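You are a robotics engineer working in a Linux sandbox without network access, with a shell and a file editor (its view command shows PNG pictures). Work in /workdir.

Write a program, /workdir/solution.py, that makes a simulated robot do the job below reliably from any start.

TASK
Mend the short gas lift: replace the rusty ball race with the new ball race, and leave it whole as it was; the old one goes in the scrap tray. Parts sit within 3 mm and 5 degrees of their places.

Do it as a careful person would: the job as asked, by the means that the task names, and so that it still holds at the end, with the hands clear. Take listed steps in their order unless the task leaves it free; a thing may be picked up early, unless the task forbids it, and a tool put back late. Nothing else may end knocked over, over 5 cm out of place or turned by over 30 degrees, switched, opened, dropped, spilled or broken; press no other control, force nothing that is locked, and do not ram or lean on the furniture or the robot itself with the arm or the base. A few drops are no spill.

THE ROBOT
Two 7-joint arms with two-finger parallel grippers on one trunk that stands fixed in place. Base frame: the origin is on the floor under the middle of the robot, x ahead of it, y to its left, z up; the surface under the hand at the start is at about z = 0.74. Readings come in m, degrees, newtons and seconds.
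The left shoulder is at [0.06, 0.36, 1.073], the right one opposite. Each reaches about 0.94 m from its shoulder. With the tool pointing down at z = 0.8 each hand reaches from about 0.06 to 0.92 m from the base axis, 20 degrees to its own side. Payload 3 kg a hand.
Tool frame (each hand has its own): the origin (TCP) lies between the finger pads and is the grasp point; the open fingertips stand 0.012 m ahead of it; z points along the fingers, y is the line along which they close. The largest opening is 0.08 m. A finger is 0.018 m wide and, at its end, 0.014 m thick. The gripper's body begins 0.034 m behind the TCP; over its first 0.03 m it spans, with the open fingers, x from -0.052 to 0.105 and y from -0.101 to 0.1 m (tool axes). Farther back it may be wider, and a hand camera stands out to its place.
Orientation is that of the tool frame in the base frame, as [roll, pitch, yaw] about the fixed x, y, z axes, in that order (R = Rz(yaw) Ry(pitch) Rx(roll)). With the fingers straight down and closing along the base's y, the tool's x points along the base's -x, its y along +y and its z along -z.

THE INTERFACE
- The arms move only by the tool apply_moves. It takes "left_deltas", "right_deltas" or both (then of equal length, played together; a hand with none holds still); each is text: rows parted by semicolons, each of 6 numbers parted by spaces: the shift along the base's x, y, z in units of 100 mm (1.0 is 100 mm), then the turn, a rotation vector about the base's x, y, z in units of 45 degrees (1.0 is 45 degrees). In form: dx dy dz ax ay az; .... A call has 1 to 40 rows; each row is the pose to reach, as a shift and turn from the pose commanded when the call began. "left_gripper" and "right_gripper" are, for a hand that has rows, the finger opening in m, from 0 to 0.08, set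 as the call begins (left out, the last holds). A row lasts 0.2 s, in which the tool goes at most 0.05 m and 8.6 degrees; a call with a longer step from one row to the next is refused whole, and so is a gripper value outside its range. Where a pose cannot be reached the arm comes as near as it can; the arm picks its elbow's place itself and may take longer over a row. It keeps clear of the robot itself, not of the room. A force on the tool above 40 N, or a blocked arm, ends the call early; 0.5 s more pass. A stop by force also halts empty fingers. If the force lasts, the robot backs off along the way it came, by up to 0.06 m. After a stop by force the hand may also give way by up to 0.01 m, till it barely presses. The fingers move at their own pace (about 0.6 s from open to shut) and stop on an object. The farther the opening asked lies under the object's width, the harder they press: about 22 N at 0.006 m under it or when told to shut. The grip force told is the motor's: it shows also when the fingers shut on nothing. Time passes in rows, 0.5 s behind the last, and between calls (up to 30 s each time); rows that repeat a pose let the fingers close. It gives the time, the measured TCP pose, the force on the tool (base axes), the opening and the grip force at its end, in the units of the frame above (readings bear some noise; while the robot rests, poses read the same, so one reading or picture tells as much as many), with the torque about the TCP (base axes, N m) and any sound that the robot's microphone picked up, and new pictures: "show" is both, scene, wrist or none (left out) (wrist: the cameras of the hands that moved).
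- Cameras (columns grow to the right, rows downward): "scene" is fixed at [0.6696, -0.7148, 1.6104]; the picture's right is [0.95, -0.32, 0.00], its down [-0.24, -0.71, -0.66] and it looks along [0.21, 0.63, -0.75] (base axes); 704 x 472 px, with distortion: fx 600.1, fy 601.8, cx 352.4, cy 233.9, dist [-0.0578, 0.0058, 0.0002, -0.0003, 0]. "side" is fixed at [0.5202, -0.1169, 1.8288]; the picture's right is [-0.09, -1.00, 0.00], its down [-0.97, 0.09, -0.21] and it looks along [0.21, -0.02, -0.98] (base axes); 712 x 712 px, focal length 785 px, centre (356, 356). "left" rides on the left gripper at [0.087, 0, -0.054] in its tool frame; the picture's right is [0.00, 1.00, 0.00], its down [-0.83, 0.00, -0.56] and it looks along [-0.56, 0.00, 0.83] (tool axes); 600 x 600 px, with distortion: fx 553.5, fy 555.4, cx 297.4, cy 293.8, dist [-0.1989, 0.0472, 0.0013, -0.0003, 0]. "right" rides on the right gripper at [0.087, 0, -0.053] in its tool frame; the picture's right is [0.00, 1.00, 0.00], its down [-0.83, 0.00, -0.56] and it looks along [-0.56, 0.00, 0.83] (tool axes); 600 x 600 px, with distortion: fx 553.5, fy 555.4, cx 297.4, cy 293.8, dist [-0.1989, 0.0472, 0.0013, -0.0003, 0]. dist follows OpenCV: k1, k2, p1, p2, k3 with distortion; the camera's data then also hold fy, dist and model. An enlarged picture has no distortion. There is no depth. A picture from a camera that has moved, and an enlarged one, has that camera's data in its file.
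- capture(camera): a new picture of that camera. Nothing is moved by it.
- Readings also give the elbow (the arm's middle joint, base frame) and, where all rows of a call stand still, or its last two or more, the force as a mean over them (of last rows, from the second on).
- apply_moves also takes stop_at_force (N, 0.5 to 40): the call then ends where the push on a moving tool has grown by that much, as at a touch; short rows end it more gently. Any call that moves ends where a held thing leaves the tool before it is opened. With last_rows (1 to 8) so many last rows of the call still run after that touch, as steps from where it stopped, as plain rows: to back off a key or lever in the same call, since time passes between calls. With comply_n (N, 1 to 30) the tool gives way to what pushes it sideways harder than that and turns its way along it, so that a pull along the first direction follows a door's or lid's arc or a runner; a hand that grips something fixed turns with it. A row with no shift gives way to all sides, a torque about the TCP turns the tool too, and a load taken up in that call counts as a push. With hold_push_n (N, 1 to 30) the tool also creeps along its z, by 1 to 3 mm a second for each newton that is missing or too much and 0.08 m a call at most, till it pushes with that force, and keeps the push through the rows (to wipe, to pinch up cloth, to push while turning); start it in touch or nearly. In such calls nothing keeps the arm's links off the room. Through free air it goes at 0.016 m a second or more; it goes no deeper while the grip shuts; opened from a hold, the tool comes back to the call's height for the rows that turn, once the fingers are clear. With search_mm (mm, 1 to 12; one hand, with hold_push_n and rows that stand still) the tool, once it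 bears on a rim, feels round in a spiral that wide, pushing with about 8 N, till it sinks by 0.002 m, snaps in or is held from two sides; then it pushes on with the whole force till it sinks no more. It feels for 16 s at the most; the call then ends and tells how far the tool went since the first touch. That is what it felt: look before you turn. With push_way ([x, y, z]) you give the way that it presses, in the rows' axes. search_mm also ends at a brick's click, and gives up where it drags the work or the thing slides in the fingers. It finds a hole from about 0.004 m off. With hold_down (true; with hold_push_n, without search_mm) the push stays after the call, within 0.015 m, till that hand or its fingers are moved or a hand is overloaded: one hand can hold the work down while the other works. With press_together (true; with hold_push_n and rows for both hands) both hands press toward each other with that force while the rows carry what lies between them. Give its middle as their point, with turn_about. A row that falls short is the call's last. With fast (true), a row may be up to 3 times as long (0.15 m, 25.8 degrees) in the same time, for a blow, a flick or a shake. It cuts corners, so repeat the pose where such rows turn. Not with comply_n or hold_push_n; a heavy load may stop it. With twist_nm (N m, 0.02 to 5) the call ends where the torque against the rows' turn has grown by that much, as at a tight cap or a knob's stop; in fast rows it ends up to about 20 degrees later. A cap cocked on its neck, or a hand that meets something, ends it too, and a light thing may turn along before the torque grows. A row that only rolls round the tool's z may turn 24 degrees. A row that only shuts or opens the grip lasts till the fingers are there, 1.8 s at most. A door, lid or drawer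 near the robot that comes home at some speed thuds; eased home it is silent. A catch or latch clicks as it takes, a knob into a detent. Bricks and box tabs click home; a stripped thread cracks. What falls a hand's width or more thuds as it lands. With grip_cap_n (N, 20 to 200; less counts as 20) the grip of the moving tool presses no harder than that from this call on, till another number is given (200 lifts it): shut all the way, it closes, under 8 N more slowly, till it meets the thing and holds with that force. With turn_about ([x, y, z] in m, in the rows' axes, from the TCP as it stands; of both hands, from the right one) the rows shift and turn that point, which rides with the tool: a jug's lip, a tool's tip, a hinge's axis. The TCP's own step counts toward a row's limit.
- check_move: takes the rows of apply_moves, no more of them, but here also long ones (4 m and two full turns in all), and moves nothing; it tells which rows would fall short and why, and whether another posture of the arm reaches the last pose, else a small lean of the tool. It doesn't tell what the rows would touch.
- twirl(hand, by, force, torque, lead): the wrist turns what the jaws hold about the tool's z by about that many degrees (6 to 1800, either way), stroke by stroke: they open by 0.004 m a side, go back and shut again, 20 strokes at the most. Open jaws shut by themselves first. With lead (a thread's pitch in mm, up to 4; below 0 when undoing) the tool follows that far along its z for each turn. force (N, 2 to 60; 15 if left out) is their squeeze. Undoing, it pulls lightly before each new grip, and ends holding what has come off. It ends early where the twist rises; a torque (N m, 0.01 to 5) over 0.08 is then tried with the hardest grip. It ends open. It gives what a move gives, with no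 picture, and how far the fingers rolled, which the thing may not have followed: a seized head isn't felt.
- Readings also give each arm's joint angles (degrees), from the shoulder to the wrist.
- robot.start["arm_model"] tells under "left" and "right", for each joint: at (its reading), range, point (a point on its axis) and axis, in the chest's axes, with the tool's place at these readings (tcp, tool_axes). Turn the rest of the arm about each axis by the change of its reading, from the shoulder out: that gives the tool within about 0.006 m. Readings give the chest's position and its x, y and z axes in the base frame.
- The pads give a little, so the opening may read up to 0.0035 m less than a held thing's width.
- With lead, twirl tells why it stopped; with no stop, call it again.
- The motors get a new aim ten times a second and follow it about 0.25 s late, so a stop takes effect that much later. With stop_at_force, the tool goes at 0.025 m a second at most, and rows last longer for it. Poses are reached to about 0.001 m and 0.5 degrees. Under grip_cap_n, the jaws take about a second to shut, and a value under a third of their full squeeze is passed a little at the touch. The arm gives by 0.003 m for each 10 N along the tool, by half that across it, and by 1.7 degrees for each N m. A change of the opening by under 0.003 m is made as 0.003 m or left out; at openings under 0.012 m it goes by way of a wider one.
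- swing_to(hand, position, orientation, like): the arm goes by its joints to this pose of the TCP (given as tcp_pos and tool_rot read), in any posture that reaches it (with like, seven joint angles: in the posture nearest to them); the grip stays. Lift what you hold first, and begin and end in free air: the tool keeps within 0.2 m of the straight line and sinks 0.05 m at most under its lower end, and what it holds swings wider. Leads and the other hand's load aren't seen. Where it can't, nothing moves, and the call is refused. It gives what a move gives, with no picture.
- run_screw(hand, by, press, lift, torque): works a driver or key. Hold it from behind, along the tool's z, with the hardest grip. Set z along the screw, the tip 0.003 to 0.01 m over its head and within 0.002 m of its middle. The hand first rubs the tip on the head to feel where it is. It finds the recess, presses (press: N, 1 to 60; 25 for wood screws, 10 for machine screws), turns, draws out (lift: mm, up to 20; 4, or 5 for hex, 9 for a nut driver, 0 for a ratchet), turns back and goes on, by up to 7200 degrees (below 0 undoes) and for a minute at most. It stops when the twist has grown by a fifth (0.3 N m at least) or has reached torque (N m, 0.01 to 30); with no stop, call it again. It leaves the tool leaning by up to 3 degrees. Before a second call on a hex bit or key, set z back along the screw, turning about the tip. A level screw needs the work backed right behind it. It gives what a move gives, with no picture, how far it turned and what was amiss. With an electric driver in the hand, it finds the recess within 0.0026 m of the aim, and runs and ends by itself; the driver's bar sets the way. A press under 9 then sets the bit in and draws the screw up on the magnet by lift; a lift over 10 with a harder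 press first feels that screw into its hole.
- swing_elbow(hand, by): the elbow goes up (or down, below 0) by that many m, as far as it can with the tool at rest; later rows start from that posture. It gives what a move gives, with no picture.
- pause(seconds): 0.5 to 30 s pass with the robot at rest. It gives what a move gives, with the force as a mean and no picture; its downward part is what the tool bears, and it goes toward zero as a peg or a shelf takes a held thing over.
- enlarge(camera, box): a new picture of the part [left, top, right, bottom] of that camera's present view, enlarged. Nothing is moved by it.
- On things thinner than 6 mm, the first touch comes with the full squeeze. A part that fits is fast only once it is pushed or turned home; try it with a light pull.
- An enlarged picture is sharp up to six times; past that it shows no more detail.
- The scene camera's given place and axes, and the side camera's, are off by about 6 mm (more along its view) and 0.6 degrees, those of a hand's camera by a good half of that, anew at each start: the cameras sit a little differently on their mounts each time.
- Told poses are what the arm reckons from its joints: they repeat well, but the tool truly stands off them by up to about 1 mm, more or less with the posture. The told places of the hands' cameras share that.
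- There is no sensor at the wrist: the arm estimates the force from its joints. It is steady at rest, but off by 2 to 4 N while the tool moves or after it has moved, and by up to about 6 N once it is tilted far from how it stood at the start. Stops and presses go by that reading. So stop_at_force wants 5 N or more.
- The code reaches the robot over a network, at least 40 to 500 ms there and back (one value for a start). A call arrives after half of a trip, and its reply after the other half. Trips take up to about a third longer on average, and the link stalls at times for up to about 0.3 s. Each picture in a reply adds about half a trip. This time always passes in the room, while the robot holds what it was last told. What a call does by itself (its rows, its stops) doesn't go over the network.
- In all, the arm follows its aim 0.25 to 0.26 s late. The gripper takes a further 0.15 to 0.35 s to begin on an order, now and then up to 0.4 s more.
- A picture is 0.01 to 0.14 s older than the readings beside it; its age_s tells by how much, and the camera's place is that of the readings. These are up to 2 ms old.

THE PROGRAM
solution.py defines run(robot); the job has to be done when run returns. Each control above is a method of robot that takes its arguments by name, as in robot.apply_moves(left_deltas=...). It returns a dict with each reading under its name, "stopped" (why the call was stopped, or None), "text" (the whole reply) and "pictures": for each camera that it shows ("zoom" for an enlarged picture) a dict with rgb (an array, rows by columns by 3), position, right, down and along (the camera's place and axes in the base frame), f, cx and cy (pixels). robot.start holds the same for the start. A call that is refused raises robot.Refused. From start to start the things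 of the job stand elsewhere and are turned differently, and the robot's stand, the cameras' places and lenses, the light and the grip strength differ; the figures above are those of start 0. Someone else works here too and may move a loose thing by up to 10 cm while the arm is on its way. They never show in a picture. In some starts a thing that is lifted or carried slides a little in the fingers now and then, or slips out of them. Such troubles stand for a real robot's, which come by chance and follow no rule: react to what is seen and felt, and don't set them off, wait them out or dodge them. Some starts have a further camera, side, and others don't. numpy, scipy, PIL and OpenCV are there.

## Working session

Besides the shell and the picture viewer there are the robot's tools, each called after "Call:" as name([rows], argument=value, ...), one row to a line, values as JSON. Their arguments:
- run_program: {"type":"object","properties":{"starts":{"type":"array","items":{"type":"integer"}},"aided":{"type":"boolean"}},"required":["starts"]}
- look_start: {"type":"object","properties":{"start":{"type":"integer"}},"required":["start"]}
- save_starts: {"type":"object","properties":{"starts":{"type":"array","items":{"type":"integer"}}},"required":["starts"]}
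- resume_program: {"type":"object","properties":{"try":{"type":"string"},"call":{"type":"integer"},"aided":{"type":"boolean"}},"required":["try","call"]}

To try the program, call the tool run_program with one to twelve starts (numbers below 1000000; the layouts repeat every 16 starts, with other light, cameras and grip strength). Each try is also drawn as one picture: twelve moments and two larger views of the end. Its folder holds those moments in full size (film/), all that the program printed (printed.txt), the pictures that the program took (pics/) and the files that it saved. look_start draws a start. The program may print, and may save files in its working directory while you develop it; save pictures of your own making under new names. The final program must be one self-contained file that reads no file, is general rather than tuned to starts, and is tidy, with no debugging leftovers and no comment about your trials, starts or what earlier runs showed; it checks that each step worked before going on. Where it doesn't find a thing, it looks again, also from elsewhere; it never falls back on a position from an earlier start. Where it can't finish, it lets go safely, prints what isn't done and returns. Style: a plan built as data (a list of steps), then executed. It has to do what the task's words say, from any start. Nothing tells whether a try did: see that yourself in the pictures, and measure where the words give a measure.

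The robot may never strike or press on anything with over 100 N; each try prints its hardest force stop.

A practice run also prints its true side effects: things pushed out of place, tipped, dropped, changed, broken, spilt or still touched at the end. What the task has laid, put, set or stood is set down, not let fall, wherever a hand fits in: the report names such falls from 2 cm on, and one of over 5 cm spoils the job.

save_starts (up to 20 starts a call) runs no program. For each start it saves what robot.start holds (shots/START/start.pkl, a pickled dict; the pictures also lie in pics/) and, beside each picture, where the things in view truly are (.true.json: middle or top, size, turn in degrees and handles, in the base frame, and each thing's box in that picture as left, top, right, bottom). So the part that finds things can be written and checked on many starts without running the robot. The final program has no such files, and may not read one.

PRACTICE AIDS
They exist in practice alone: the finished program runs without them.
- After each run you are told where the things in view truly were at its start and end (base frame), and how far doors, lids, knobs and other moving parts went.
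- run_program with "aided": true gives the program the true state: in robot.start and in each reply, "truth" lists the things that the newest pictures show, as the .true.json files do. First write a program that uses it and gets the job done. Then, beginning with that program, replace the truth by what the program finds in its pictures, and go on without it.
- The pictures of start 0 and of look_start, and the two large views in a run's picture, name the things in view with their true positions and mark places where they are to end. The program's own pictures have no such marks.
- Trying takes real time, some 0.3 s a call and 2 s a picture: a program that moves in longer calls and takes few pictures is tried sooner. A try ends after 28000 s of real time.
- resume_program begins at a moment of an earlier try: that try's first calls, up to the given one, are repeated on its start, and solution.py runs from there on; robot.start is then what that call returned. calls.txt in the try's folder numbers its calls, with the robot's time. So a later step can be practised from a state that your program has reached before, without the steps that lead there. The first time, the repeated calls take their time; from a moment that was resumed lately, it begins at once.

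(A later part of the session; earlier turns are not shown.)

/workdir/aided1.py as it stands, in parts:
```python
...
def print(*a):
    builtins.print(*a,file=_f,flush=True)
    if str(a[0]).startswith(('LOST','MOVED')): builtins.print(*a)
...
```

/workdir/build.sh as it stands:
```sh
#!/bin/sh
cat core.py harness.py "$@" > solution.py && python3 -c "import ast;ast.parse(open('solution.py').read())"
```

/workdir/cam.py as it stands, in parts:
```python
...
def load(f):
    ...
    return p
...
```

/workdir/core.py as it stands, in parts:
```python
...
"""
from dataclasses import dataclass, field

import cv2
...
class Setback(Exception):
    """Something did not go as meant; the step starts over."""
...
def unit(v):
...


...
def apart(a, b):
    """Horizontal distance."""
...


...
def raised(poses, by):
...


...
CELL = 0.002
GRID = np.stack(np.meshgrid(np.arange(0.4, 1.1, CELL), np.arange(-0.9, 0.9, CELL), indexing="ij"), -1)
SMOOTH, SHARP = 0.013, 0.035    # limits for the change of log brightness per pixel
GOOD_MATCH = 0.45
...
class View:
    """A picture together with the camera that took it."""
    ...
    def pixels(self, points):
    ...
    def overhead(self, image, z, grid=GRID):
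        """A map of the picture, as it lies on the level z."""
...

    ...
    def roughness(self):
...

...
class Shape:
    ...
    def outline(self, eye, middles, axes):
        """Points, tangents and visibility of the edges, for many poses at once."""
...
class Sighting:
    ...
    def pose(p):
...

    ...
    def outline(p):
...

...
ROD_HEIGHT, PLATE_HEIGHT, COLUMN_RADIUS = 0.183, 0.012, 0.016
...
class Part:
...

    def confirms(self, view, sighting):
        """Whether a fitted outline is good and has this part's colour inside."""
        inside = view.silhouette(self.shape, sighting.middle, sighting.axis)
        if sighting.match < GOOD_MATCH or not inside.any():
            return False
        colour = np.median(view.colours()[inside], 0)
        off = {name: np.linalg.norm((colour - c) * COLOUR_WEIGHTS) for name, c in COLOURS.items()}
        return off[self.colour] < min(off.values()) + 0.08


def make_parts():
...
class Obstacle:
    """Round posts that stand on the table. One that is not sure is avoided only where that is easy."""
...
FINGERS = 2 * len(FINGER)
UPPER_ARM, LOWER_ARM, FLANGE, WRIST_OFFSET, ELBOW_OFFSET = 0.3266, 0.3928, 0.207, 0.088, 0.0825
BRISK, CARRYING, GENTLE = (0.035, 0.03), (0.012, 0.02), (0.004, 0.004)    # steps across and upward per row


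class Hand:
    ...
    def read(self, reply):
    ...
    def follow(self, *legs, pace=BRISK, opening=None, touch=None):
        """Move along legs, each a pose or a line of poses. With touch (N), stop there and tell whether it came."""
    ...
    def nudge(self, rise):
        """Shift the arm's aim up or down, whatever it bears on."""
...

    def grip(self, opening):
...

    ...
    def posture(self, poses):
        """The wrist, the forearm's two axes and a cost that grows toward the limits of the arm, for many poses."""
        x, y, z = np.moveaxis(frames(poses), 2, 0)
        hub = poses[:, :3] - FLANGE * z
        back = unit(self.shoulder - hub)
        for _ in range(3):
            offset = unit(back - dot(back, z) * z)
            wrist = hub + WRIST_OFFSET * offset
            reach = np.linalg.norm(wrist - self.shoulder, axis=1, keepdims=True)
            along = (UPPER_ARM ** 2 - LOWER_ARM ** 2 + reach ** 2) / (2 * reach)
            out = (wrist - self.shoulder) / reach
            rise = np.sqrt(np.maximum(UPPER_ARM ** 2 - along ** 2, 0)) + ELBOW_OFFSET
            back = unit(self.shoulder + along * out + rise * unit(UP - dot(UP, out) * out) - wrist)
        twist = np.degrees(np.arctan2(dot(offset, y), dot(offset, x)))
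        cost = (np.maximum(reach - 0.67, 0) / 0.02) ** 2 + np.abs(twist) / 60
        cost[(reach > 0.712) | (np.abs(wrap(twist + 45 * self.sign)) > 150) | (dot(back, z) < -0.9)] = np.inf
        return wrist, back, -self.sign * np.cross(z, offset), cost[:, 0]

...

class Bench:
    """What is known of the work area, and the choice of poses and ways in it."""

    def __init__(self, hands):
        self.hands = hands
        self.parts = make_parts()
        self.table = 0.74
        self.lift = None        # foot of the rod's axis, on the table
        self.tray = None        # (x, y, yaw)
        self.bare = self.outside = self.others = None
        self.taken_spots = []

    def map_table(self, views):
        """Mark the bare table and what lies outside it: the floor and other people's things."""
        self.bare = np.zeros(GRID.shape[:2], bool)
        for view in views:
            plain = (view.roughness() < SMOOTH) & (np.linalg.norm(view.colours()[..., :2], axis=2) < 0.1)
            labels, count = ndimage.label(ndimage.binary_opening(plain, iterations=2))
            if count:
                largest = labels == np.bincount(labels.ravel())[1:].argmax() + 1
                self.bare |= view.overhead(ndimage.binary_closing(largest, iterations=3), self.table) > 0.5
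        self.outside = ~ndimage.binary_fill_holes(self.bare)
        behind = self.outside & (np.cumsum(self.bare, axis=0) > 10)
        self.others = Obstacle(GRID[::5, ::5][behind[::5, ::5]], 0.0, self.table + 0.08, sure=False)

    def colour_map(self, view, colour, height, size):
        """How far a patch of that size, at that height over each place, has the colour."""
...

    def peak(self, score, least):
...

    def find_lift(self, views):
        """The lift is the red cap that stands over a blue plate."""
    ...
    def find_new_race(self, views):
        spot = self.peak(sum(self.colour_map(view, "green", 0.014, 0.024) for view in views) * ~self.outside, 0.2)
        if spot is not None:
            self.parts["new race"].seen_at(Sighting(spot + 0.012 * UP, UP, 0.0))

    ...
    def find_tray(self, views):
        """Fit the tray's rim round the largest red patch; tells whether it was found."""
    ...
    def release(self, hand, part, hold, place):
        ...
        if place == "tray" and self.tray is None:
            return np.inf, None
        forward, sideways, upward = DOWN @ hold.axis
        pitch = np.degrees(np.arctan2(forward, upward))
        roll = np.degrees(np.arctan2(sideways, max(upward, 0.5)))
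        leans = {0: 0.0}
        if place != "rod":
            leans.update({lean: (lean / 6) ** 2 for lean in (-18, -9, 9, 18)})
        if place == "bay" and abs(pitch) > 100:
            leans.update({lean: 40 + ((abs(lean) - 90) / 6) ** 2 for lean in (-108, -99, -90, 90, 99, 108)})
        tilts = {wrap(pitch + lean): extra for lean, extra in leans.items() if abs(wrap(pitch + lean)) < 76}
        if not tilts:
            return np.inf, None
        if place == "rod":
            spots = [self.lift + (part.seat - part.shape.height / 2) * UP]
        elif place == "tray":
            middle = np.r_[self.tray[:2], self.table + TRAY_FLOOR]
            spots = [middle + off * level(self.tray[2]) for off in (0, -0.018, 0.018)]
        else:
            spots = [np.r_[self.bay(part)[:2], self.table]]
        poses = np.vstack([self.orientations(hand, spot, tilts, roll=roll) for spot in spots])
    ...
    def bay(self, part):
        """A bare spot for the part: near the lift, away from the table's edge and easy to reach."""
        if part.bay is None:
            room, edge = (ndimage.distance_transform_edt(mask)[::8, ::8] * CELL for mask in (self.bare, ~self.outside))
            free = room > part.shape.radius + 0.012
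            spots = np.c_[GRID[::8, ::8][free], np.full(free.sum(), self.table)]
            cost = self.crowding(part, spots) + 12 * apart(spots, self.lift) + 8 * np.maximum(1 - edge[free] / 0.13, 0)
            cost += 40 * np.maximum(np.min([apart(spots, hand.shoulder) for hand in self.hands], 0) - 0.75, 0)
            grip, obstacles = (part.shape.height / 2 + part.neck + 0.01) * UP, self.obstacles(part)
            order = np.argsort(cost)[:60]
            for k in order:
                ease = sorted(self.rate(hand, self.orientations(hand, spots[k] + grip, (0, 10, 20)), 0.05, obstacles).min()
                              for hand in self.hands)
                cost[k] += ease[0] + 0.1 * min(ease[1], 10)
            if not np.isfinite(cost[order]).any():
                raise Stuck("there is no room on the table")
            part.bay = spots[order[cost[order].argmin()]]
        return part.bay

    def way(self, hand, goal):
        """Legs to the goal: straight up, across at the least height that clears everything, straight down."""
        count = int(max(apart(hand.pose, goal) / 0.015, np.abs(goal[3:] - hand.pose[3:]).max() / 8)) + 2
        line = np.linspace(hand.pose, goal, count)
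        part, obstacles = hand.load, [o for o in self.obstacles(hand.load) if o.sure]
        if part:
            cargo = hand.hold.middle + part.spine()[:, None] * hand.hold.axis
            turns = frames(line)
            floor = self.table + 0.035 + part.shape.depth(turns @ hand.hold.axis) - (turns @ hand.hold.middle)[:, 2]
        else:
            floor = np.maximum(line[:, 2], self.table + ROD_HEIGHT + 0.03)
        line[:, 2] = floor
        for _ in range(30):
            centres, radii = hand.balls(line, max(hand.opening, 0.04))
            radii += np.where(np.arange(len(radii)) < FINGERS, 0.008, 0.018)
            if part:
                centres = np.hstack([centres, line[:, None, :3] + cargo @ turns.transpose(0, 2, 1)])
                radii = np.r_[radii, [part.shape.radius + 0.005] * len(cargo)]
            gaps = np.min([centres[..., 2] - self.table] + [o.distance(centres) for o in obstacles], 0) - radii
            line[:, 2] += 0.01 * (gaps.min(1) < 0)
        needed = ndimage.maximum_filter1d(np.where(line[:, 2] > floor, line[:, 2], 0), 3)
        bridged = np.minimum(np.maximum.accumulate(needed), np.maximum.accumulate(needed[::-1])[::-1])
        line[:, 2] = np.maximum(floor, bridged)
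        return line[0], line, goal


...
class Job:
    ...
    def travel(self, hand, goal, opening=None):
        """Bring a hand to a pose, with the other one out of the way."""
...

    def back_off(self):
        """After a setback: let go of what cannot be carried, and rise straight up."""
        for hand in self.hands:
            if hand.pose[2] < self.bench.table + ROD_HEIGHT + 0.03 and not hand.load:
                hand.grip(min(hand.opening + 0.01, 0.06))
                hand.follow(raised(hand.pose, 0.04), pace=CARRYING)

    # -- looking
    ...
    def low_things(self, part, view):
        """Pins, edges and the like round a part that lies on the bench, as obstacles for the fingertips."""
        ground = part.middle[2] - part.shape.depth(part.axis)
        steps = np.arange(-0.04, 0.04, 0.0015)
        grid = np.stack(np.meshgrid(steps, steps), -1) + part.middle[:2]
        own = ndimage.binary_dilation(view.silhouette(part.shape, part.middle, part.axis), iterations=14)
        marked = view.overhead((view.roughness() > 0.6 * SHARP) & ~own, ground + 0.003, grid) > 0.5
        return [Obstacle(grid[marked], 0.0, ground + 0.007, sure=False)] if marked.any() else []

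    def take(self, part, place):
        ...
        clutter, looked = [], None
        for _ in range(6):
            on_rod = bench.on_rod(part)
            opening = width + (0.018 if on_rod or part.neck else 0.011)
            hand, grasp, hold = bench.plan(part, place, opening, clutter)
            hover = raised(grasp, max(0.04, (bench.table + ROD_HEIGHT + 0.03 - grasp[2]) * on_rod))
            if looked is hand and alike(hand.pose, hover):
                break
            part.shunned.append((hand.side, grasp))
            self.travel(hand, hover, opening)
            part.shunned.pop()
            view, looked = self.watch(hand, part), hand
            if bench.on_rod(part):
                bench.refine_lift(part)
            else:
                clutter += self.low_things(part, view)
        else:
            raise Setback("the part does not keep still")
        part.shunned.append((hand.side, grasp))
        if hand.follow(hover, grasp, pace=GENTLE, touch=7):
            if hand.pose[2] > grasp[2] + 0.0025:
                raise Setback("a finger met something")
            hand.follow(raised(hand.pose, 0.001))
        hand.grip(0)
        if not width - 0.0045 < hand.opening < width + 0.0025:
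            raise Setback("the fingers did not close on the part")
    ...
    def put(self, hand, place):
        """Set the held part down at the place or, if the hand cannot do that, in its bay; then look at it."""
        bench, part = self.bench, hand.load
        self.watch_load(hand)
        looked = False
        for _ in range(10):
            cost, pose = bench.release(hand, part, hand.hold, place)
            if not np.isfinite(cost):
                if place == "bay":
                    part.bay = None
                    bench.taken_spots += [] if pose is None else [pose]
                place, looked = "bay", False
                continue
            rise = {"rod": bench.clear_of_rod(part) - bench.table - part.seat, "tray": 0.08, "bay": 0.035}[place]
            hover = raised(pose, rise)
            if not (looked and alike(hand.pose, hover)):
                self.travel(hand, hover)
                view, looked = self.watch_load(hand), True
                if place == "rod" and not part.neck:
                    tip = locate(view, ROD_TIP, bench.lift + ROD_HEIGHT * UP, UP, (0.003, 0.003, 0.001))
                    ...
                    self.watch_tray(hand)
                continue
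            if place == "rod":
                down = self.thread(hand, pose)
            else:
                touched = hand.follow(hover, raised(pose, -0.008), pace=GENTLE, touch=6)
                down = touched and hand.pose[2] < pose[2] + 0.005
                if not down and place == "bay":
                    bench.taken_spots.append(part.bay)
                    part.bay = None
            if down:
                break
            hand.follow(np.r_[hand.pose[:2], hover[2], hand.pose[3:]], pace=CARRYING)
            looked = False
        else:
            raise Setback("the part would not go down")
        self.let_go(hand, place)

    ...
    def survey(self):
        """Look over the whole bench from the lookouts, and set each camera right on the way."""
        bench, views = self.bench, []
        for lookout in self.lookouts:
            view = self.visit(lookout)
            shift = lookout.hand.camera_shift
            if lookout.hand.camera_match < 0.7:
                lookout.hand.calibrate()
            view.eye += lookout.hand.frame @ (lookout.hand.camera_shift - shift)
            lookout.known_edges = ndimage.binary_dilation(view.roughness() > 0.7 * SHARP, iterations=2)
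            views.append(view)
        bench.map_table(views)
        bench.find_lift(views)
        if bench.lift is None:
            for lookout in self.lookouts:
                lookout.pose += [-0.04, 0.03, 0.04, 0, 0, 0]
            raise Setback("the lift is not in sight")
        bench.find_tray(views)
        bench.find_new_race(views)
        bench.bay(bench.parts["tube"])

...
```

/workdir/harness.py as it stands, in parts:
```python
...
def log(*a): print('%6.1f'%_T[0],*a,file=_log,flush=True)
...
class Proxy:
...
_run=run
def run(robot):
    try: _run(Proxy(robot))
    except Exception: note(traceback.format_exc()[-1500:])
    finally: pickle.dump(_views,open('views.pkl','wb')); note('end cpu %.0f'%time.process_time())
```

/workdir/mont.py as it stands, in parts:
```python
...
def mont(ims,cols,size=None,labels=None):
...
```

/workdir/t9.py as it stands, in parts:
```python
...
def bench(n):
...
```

```bash
cd /workdir && cat > vw.py <<'EOF'
# dev: load views from views.pkl
import pickle,cv2,numpy as np
from core import *
from mont import mont
np.set_printoptions(suppress=True,precision=4,linewidth=200)
def views(run):
    out=[]
    for d in pickle.load(open(f'runs/{run}/views.pkl','rb')):
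        v=View.__new__(View); v.rgb=cv2.imdecode(d['jpg'],1).astype(np.float32); v.fields={}
        for k in('eye','axes','focal','centre','dist','white','truth','pose','side','t','fits'): setattr(v,k,d[k])
        out.append(v)
    return out
def bgr(v): return np.ascontiguousarray(v.rgb[:,:,::-1]).astype(np.uint8)
def draw(v,im=None,least=0):
    im=bgr(v) if im is None else im
    for nm,m0,a0,m,a,s in v.fits:
        if s<least: continue
        P,_,W=globals()[nm].outline(v.eye,m[None],a[None])
        for u in v.pixels(P[0][W[0]>0]): cv2.circle(im,(int(round(u[0])),int(round(u[1]))),1,(0,255,0) if s>GOOD_MATCH else (0,0,255),-1)
    return im
if __name__=='__main__':
    import sys
    V=views(sys.argv[1]); ids=[int(k) for k in sys.argv[2:]]
    cv2.imwrite('v/a.png',mont([draw(V[k]) for k in ids],min(len(ids),3 if len(ids)<7 else 4),(520,520) if len(ids)<7 else (400,400),[f'v{k} t{V[k].t:.0f}' for k in ids]))
EOF
cat > t10.py <<'EOF'
from vw import *
import glob
ims=[];lab=[]
for run in sorted(glob.glob('runs/009*')):
    V=views(run[5:])
    for k,v in enumerate(V):
        for nm,m0,a0,m,a,s in v.fits:
            if nm=='RACE' and m[2]<0.76 and m[1]<-0.03 and s>.45 and v.pose[2]<0.85 and len(ims)<12:
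                p=make_parts()['new race']; p.middle,p.axis=m,a
                ob=Job.low_things(None,p,v); im=bgr(v)
                for o in ob:
                    for u in v.pixels(np.c_[o.tree.data,np.full(len(o.tree.data),o.top-0.004)]): cv2.circle(im,(int(u[0]),int(u[1])),1,(0,0,255),-1)
                ims.append(im); lab.append(run[9:]+' v%d'%k)
cv2.imwrite('v/a.png',mont(ims,4,(400,400),lab))
EOF
python3 t10.py
```

```text
(no output)
```

View /workdir/v/a.png

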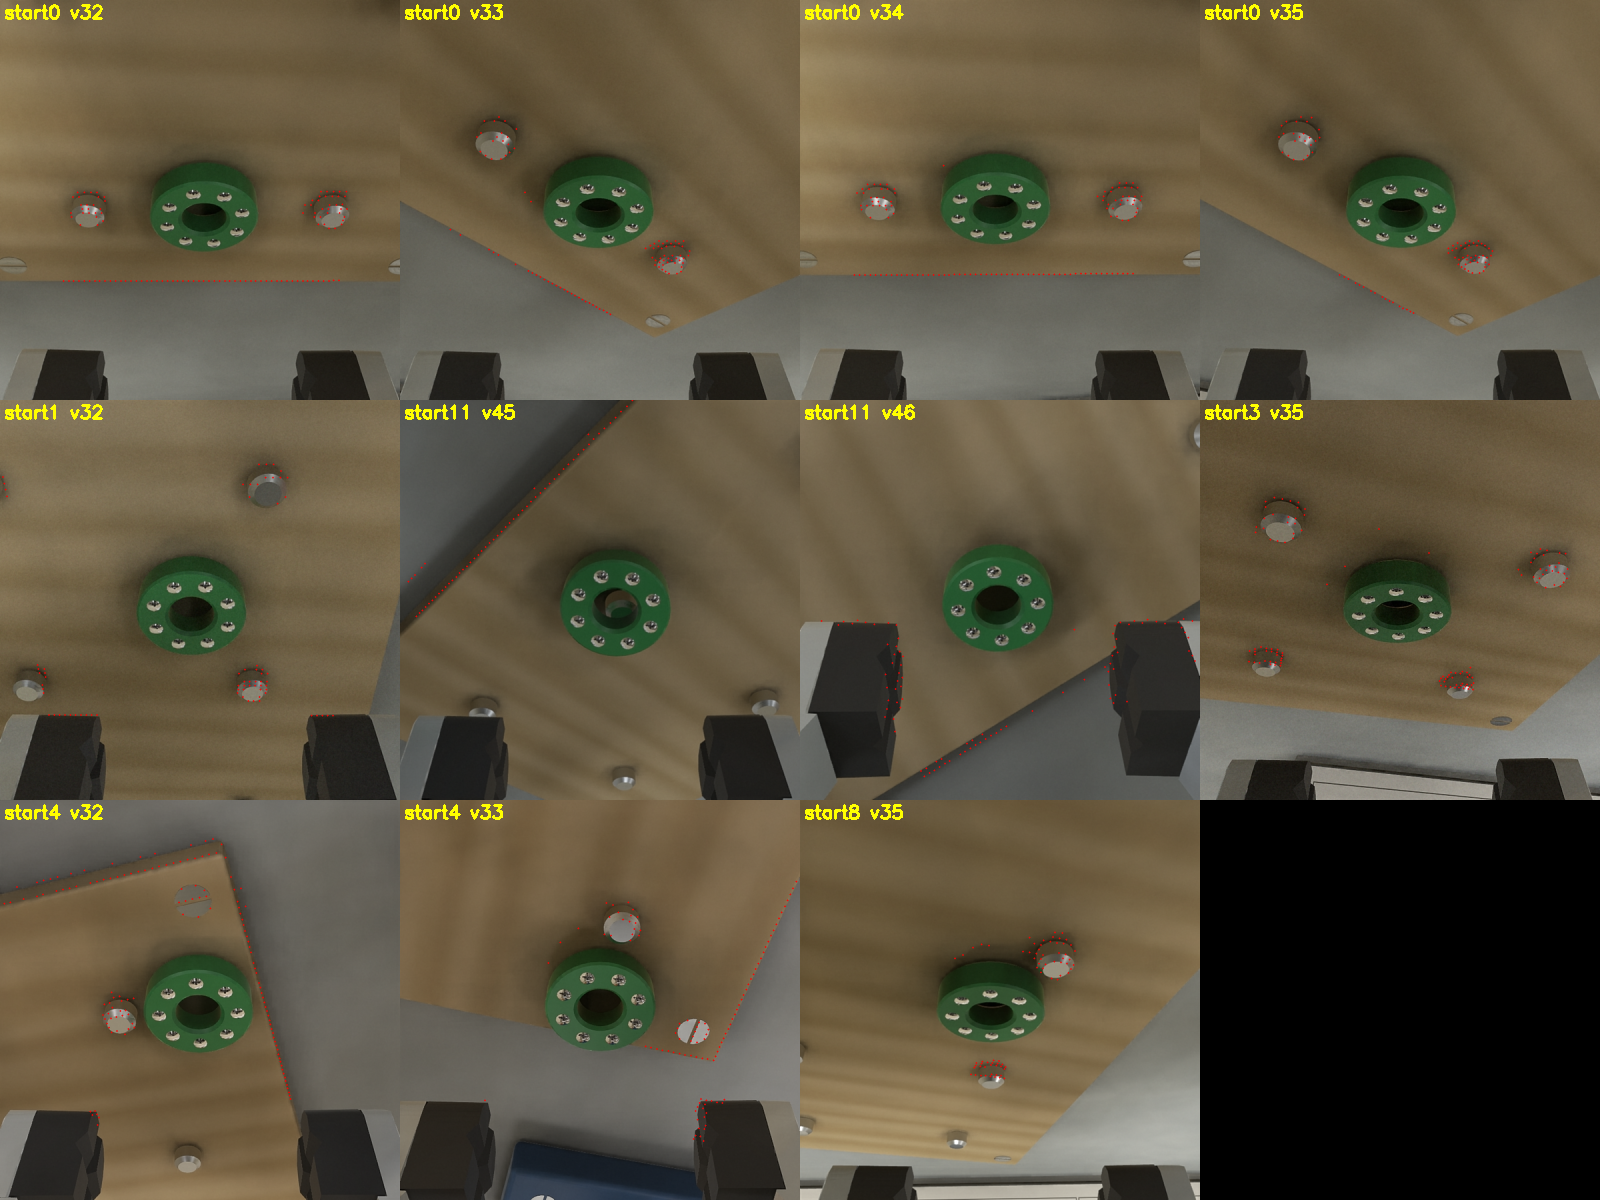

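```bash
cd /workdir && cat > t11.py <<'EOF'
from vw import *
import glob,sys
class R: pass
ims=[]
for run in sorted(glob.glob(sys.argv[1])):
    n=int(run.split('start')[1])%16
    V=[v for v in views(run[5:]) if v.dist.any()][:8]
    r=R(); r.start=pickle.load(open(f'shots/{n}/start.pkl','rb')); job=Job(r); b=job.bench
    b.map_table(V); b.find_lift(V); b.find_tray(V); b.find_new_race(V)
    sc=sum(b.colour_map(view, "green", 0.014, 0.024) for view in V)
    k=np.unravel_index(sc.argmax(),sc.shape); s2=sc*(apart(GRID,GRID[k])>0.04); k2=np.unravel_index(s2.argmax(),sc.shape)
    print(run,'%.2f'%sc.max(),GRID[k],b.outside[k],'2nd %.2f'%s2.max(),GRID[k2],b.parts['new race'].middle)
    im=np.dstack([b.bare*200,~b.outside*120,np.clip(sc*255,0,255)]).astype(np.uint8)
    px=lambda p:(int((p[1]+.9)/CELL),int((p[0]-.4)/CELL))
    for p in b.others.tree.data: cv2.circle(im,px(p),1,(0,0,255),-1)
    for k in ('tube','cap','top washer','upper washer'):
        s=b.bay(b.parts[k]); cv2.circle(im,px(s),int(b.parts[k].shape.radius/CELL),(255,255,255),1)
    ims.append(im[:,80:-80])
cv2.imwrite('v/a.png',mont(ims,2))
EOF
python3 t11.py 'runs/009*'
```

```text
runs/009_start0 2.27 [ 0.88  -0.292] False 2nd 0.01 [1.078 0.07 ] [ 0.88  -0.292  0.752]
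runs/009_start1 2.20 [ 0.794 -0.124] False 2nd 0.01 [ 1.082 -0.1  ] [ 0.794 -0.124  0.752]
runs/009_start11 1.80 [ 0.822 -0.278] True 2nd 0.01 [1.03  0.012] None
runs/009_start3 2.12 [ 0.844 -0.09 ] False 2nd 0.01 [ 0.964 -0.084] [ 0.844 -0.09   0.752]
runs/009_start4 2.13 [ 0.704 -0.14 ] False 2nd 0.01 [0.99  0.002] [ 0.704 -0.14   0.752]
runs/009_start8 2.10 [ 0.832 -0.068] False 2nd 0.04 [1.098 0.174] [ 0.832 -0.068  0.752]
```

View /workdir/v/a.png

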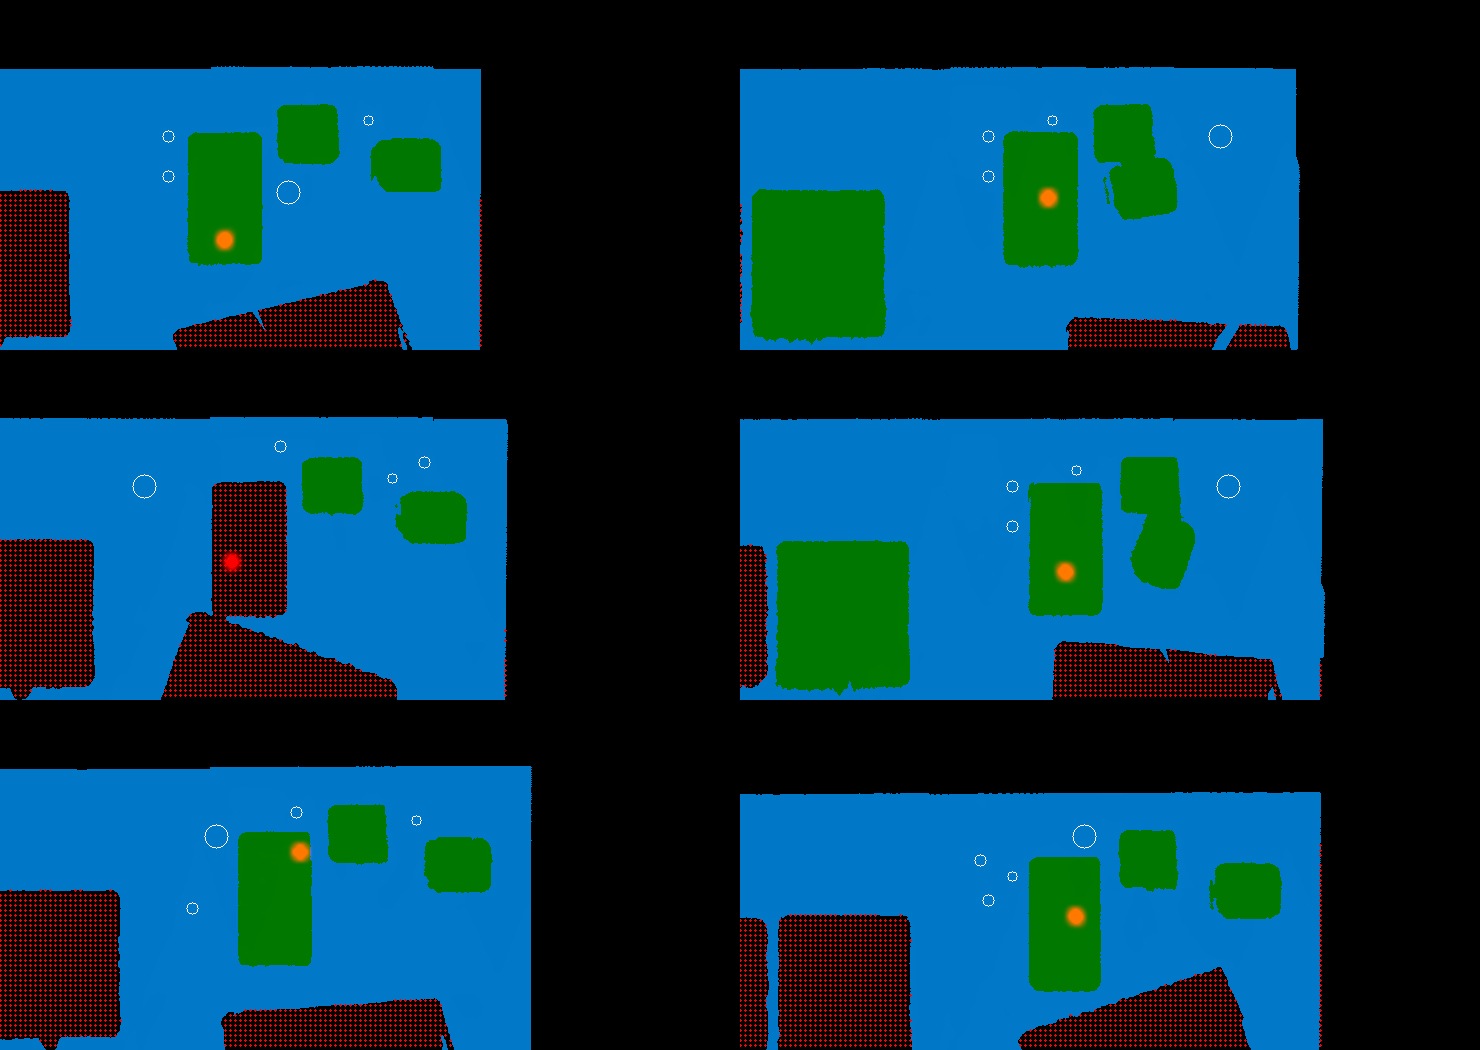

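```bash
cd /workdir && cp core.py core_v1.py && python3 - <<'EOF'
s=open('core.py').read()
def rep(a,b,n=1):
    global s
    assert s.count(a)==n,(s.count(a),a)
    s=s.replace(a,b)
rep('''from dataclasses import dataclass, field
''','''from contextlib import contextmanager
from dataclasses import dataclass, field
''')
rep('''        self.bare = self.outside = self.others = None
''','''        self.top = self.bare = self.others = None
''')
rep('''        """Mark the bare table and what lies outside it: the floor and other people's things."""''',
    '''        """Mark the table's top, where it is bare, and other people's things beyond the work area."""''')
rep('''        self.outside = ~ndimage.binary_fill_holes(self.bare)
        behind = self.outside & (np.cumsum(self.bare, axis=0) > 10)
        self.others = Obstacle(GRID[::5, ::5][behind[::5, ::5]], 0.0, self.table + 0.08, sure=False)
''','''        self.top = np.cumsum(self.bare, axis=0) > 0
        foreign = self.top & ~self.bare & (apart(GRID, self.lift) > WORK_AREA)
        self.others = Obstacle(GRID[::5, ::5][foreign[::5, ::5]], 0.0, self.table + 0.08, sure=False)
''')
rep('''        spot = self.peak(sum(self.colour_map(view, "green", 0.014, 0.024) for view in views) * ~self.outside, 0.2)
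''','''        green = sum(self.colour_map(view, "green", 0.014, 0.024) for view in views)
        spot = self.peak(green * (apart(GRID, self.lift) < WORK_AREA), 0.3)
''')
rep('''class Bench:
''','''WORK_AREA = 0.38    # radius round the lift


class Bench:
''')
rep('''for mask in (self.bare, ~self.outside))''','''for mask in (self.bare, self.top))''')
rep('''        bench.map_table(views)
        bench.find_lift(views)
''','''        bench.find_lift(views)
''')
rep('''        bench.find_tray(views)
        bench.find_new_race(views)
''','''        bench.map_table(views)
        bench.find_tray(views)
        bench.find_new_race(views)
''')
# way: keep within reach
rep('''        line[:, 2] = floor
        for _ in range(30):''','''        line[:, 2] = floor
        excess = np.linalg.norm(hand.posture(line)[0] - hand.shoulder, axis=1, keepdims=True) - FULL_REACH + 0.012
        line[:, :2] += np.maximum(excess, 0) * unit(hand.shoulder[:2] - line[:, :2])
        for _ in range(30):''')
rep('''UPPER_ARM, LOWER_ARM, FLANGE, WRIST_OFFSET, ELBOW_OFFSET = 0.3266, 0.3928, 0.207, 0.088, 0.0825
''','''UPPER_ARM, LOWER_ARM, FLANGE, WRIST_OFFSET, ELBOW_OFFSET = 0.3266, 0.3928, 0.207, 0.088, 0.0825
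FULL_REACH = 0.712    # from the shoulder to the wrist
''')
rep('''cost[(reach > 0.712) |''','''cost[(reach > FULL_REACH) |''')
rep('''        """After a setback: let go of what cannot be carried, and rise straight up."""
        for hand in self.hands:
            if hand.pose[2] < self.bench.table + ROD_HEIGHT + 0.03 and not hand.load:
                hand.grip(min(hand.opening + 0.01, 0.06))
                hand.follow(raised(hand.pose, 0.04), pace=CARRYING)
''','''        """After a setback, an empty hand that is down among the things opens a little and rises."""
        for hand in self.hands:
            if hand.pose[2] < self.bench.table + ROD_HEIGHT + 0.025 and not hand.load:
                hand.grip(min(hand.opening + 0.01, 0.07))
                hand.nudge(0.04)
''')
rep('''    def confirms(self, view, sighting):''','''    @contextmanager
    def trying(self, hand, grasp):
        """Remember a grasp that ends in a setback, so that another one is preferred next time."""
        try:
            yield
        except Setback:
            self.shunned.append((hand.side, grasp))
            raise

    def confirms(self, view, sighting):''')
rep('''            part.shunned.append((hand.side, grasp))
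            self.travel(hand, hover, opening)
            part.shunned.pop()
''','''            with part.trying(hand, grasp):
                self.travel(hand, hover, opening)
''')
rep('''                clutter += self.low_things(part, view)
''','''                clutter = clutter or self.low_things(part, view)
''')
rep('''        part.shunned.append((hand.side, grasp))
        if hand.follow(hover, grasp, pace=GENTLE, touch=7):
            if hand.pose[2] > grasp[2] + 0.0025:
                raise Setback("a finger met something")
            hand.follow(raised(hand.pose, 0.001))
        hand.grip(0)
        if not width - 0.0045 < hand.opening < width + 0.0025:
            raise Setback("the fingers did not close on the part")
        part.shunned.pop()
''','''        with part.trying(hand, grasp):
            if hand.follow(hover, grasp, pace=GENTLE, touch=7):
                if hand.pose[2] > grasp[2] + 0.0025:
                    raise Setback("a finger met something")
                hand.follow(raised(hand.pose, 0.001))
            hand.grip(0)
            if not width - 0.0045 < hand.opening < width + 0.0025:
                raise Setback("the fingers did not close on the part")
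''')
rep('''        marked = view.overhead((view.roughness() > 0.6 * SHARP) & ~own, ground + 0.003, grid) > 0.5
''','''        labels, _ = ndimage.label((view.roughness() > 0.6 * SHARP) & ~own)
        marked = view.overhead((labels > 0) & (np.bincount(labels.ravel())[labels] > 40), ground + 0.003, grid) > 0.5
''')
rep('''        if place == "bay" and abs(pitch) > 100:
            leans.update({lean: 40 + ((abs(lean) - 90) / 6) ** 2 for lean in (-108, -99, -90, 90, 99, 108)})
''','''        if place == "bay" and abs(pitch) > 100:
            leans.update({lean: 40 + ((abs(lean) - 90) / 6) ** 2 for lean in (-108, -99, -90, 90, 99, 108)})
        if place == "bay":
            leans.setdefault(-pitch, 100.0)
''')
rep('''                    part.bay = None
                    bench.taken_spots += [] if pose is None else [pose]
''','''                    bench.give_up_bay(part)
''')
rep('''                    bench.taken_spots.append(part.bay)
                    part.bay = None
''','''                    bench.give_up_bay(part)
''')
rep('''    def way(self, hand, goal):''','''    def give_up_bay(self, part):
        self.taken_spots.append(part.bay)
        part.bay = None

    def way(self, hand, goal):''')
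rep("8 * np.maximum(1 - edge[free] / 0.13, 0)","12 * np.maximum(1 - edge[free] / 0.15, 0)")
open('core.py','w').write(s)
s=open('t11.py').read()
s=s.replace("b.map_table(V); b.find_lift(V);","b.find_lift(V); b.map_table(V);").replace("b.outside[k]","b.top[k]").replace("~b.outside*120","b.top*120")
open('t11.py','w').write(s)
EOF
python3 t11.py 'runs/009*' && cp v/a.png v/b.png && python3 t10.py && python3 mont.py v/c.png 2 900 v/b.png v/a.png
```

```text
runs/009_start0 2.27 [ 0.88  -0.292] True 2nd 0.01 [1.078 0.07 ] [ 0.88  -0.292  0.752]
runs/009_start1 2.20 [ 0.794 -0.124] True 2nd 0.01 [ 1.082 -0.1  ] [ 0.794 -0.124  0.752]
runs/009_start11 1.80 [ 0.822 -0.278] True 2nd 0.01 [1.03  0.012] [ 0.822 -0.278  0.752]
runs/009_start3 2.12 [ 0.844 -0.09 ] True 2nd 0.01 [ 0.964 -0.084] [ 0.844 -0.09   0.752]
runs/009_start4 2.13 [ 0.704 -0.14 ] True 2nd 0.01 [0.99  0.002] [ 0.704 -0.14   0.752]
runs/009_start8 2.10 [ 0.832 -0.068] True 2nd 0.04 [1.098 0.174] [ 0.832 -0.068  0.752]
```

View /workdir/v/c.png

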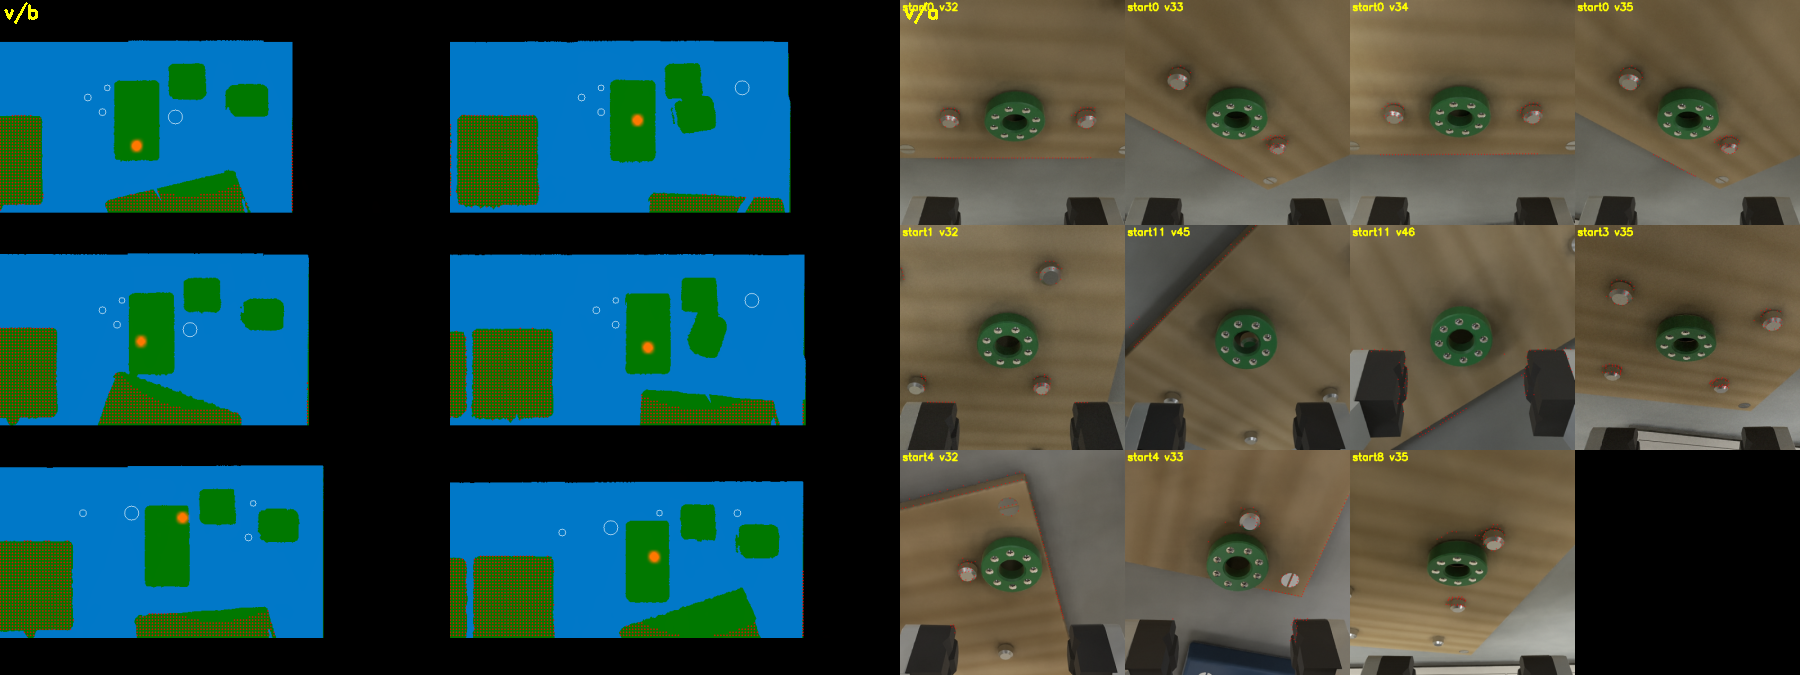

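```bash
cd /workdir && sed -i "s/^def run(robot):\n    try/&/" harness.py && python3 - <<'EOF'
s=open('harness.py').read()
s=s.replace("    try: _run(Proxy(robot))","    import os; log('cwd',os.getcwd(),robot.start['left_tcp_pos'])\n    try: _run(Proxy(robot))")
open('harness.py','w').write(s)
EOF
./build.sh
```

```text
(no output)
```

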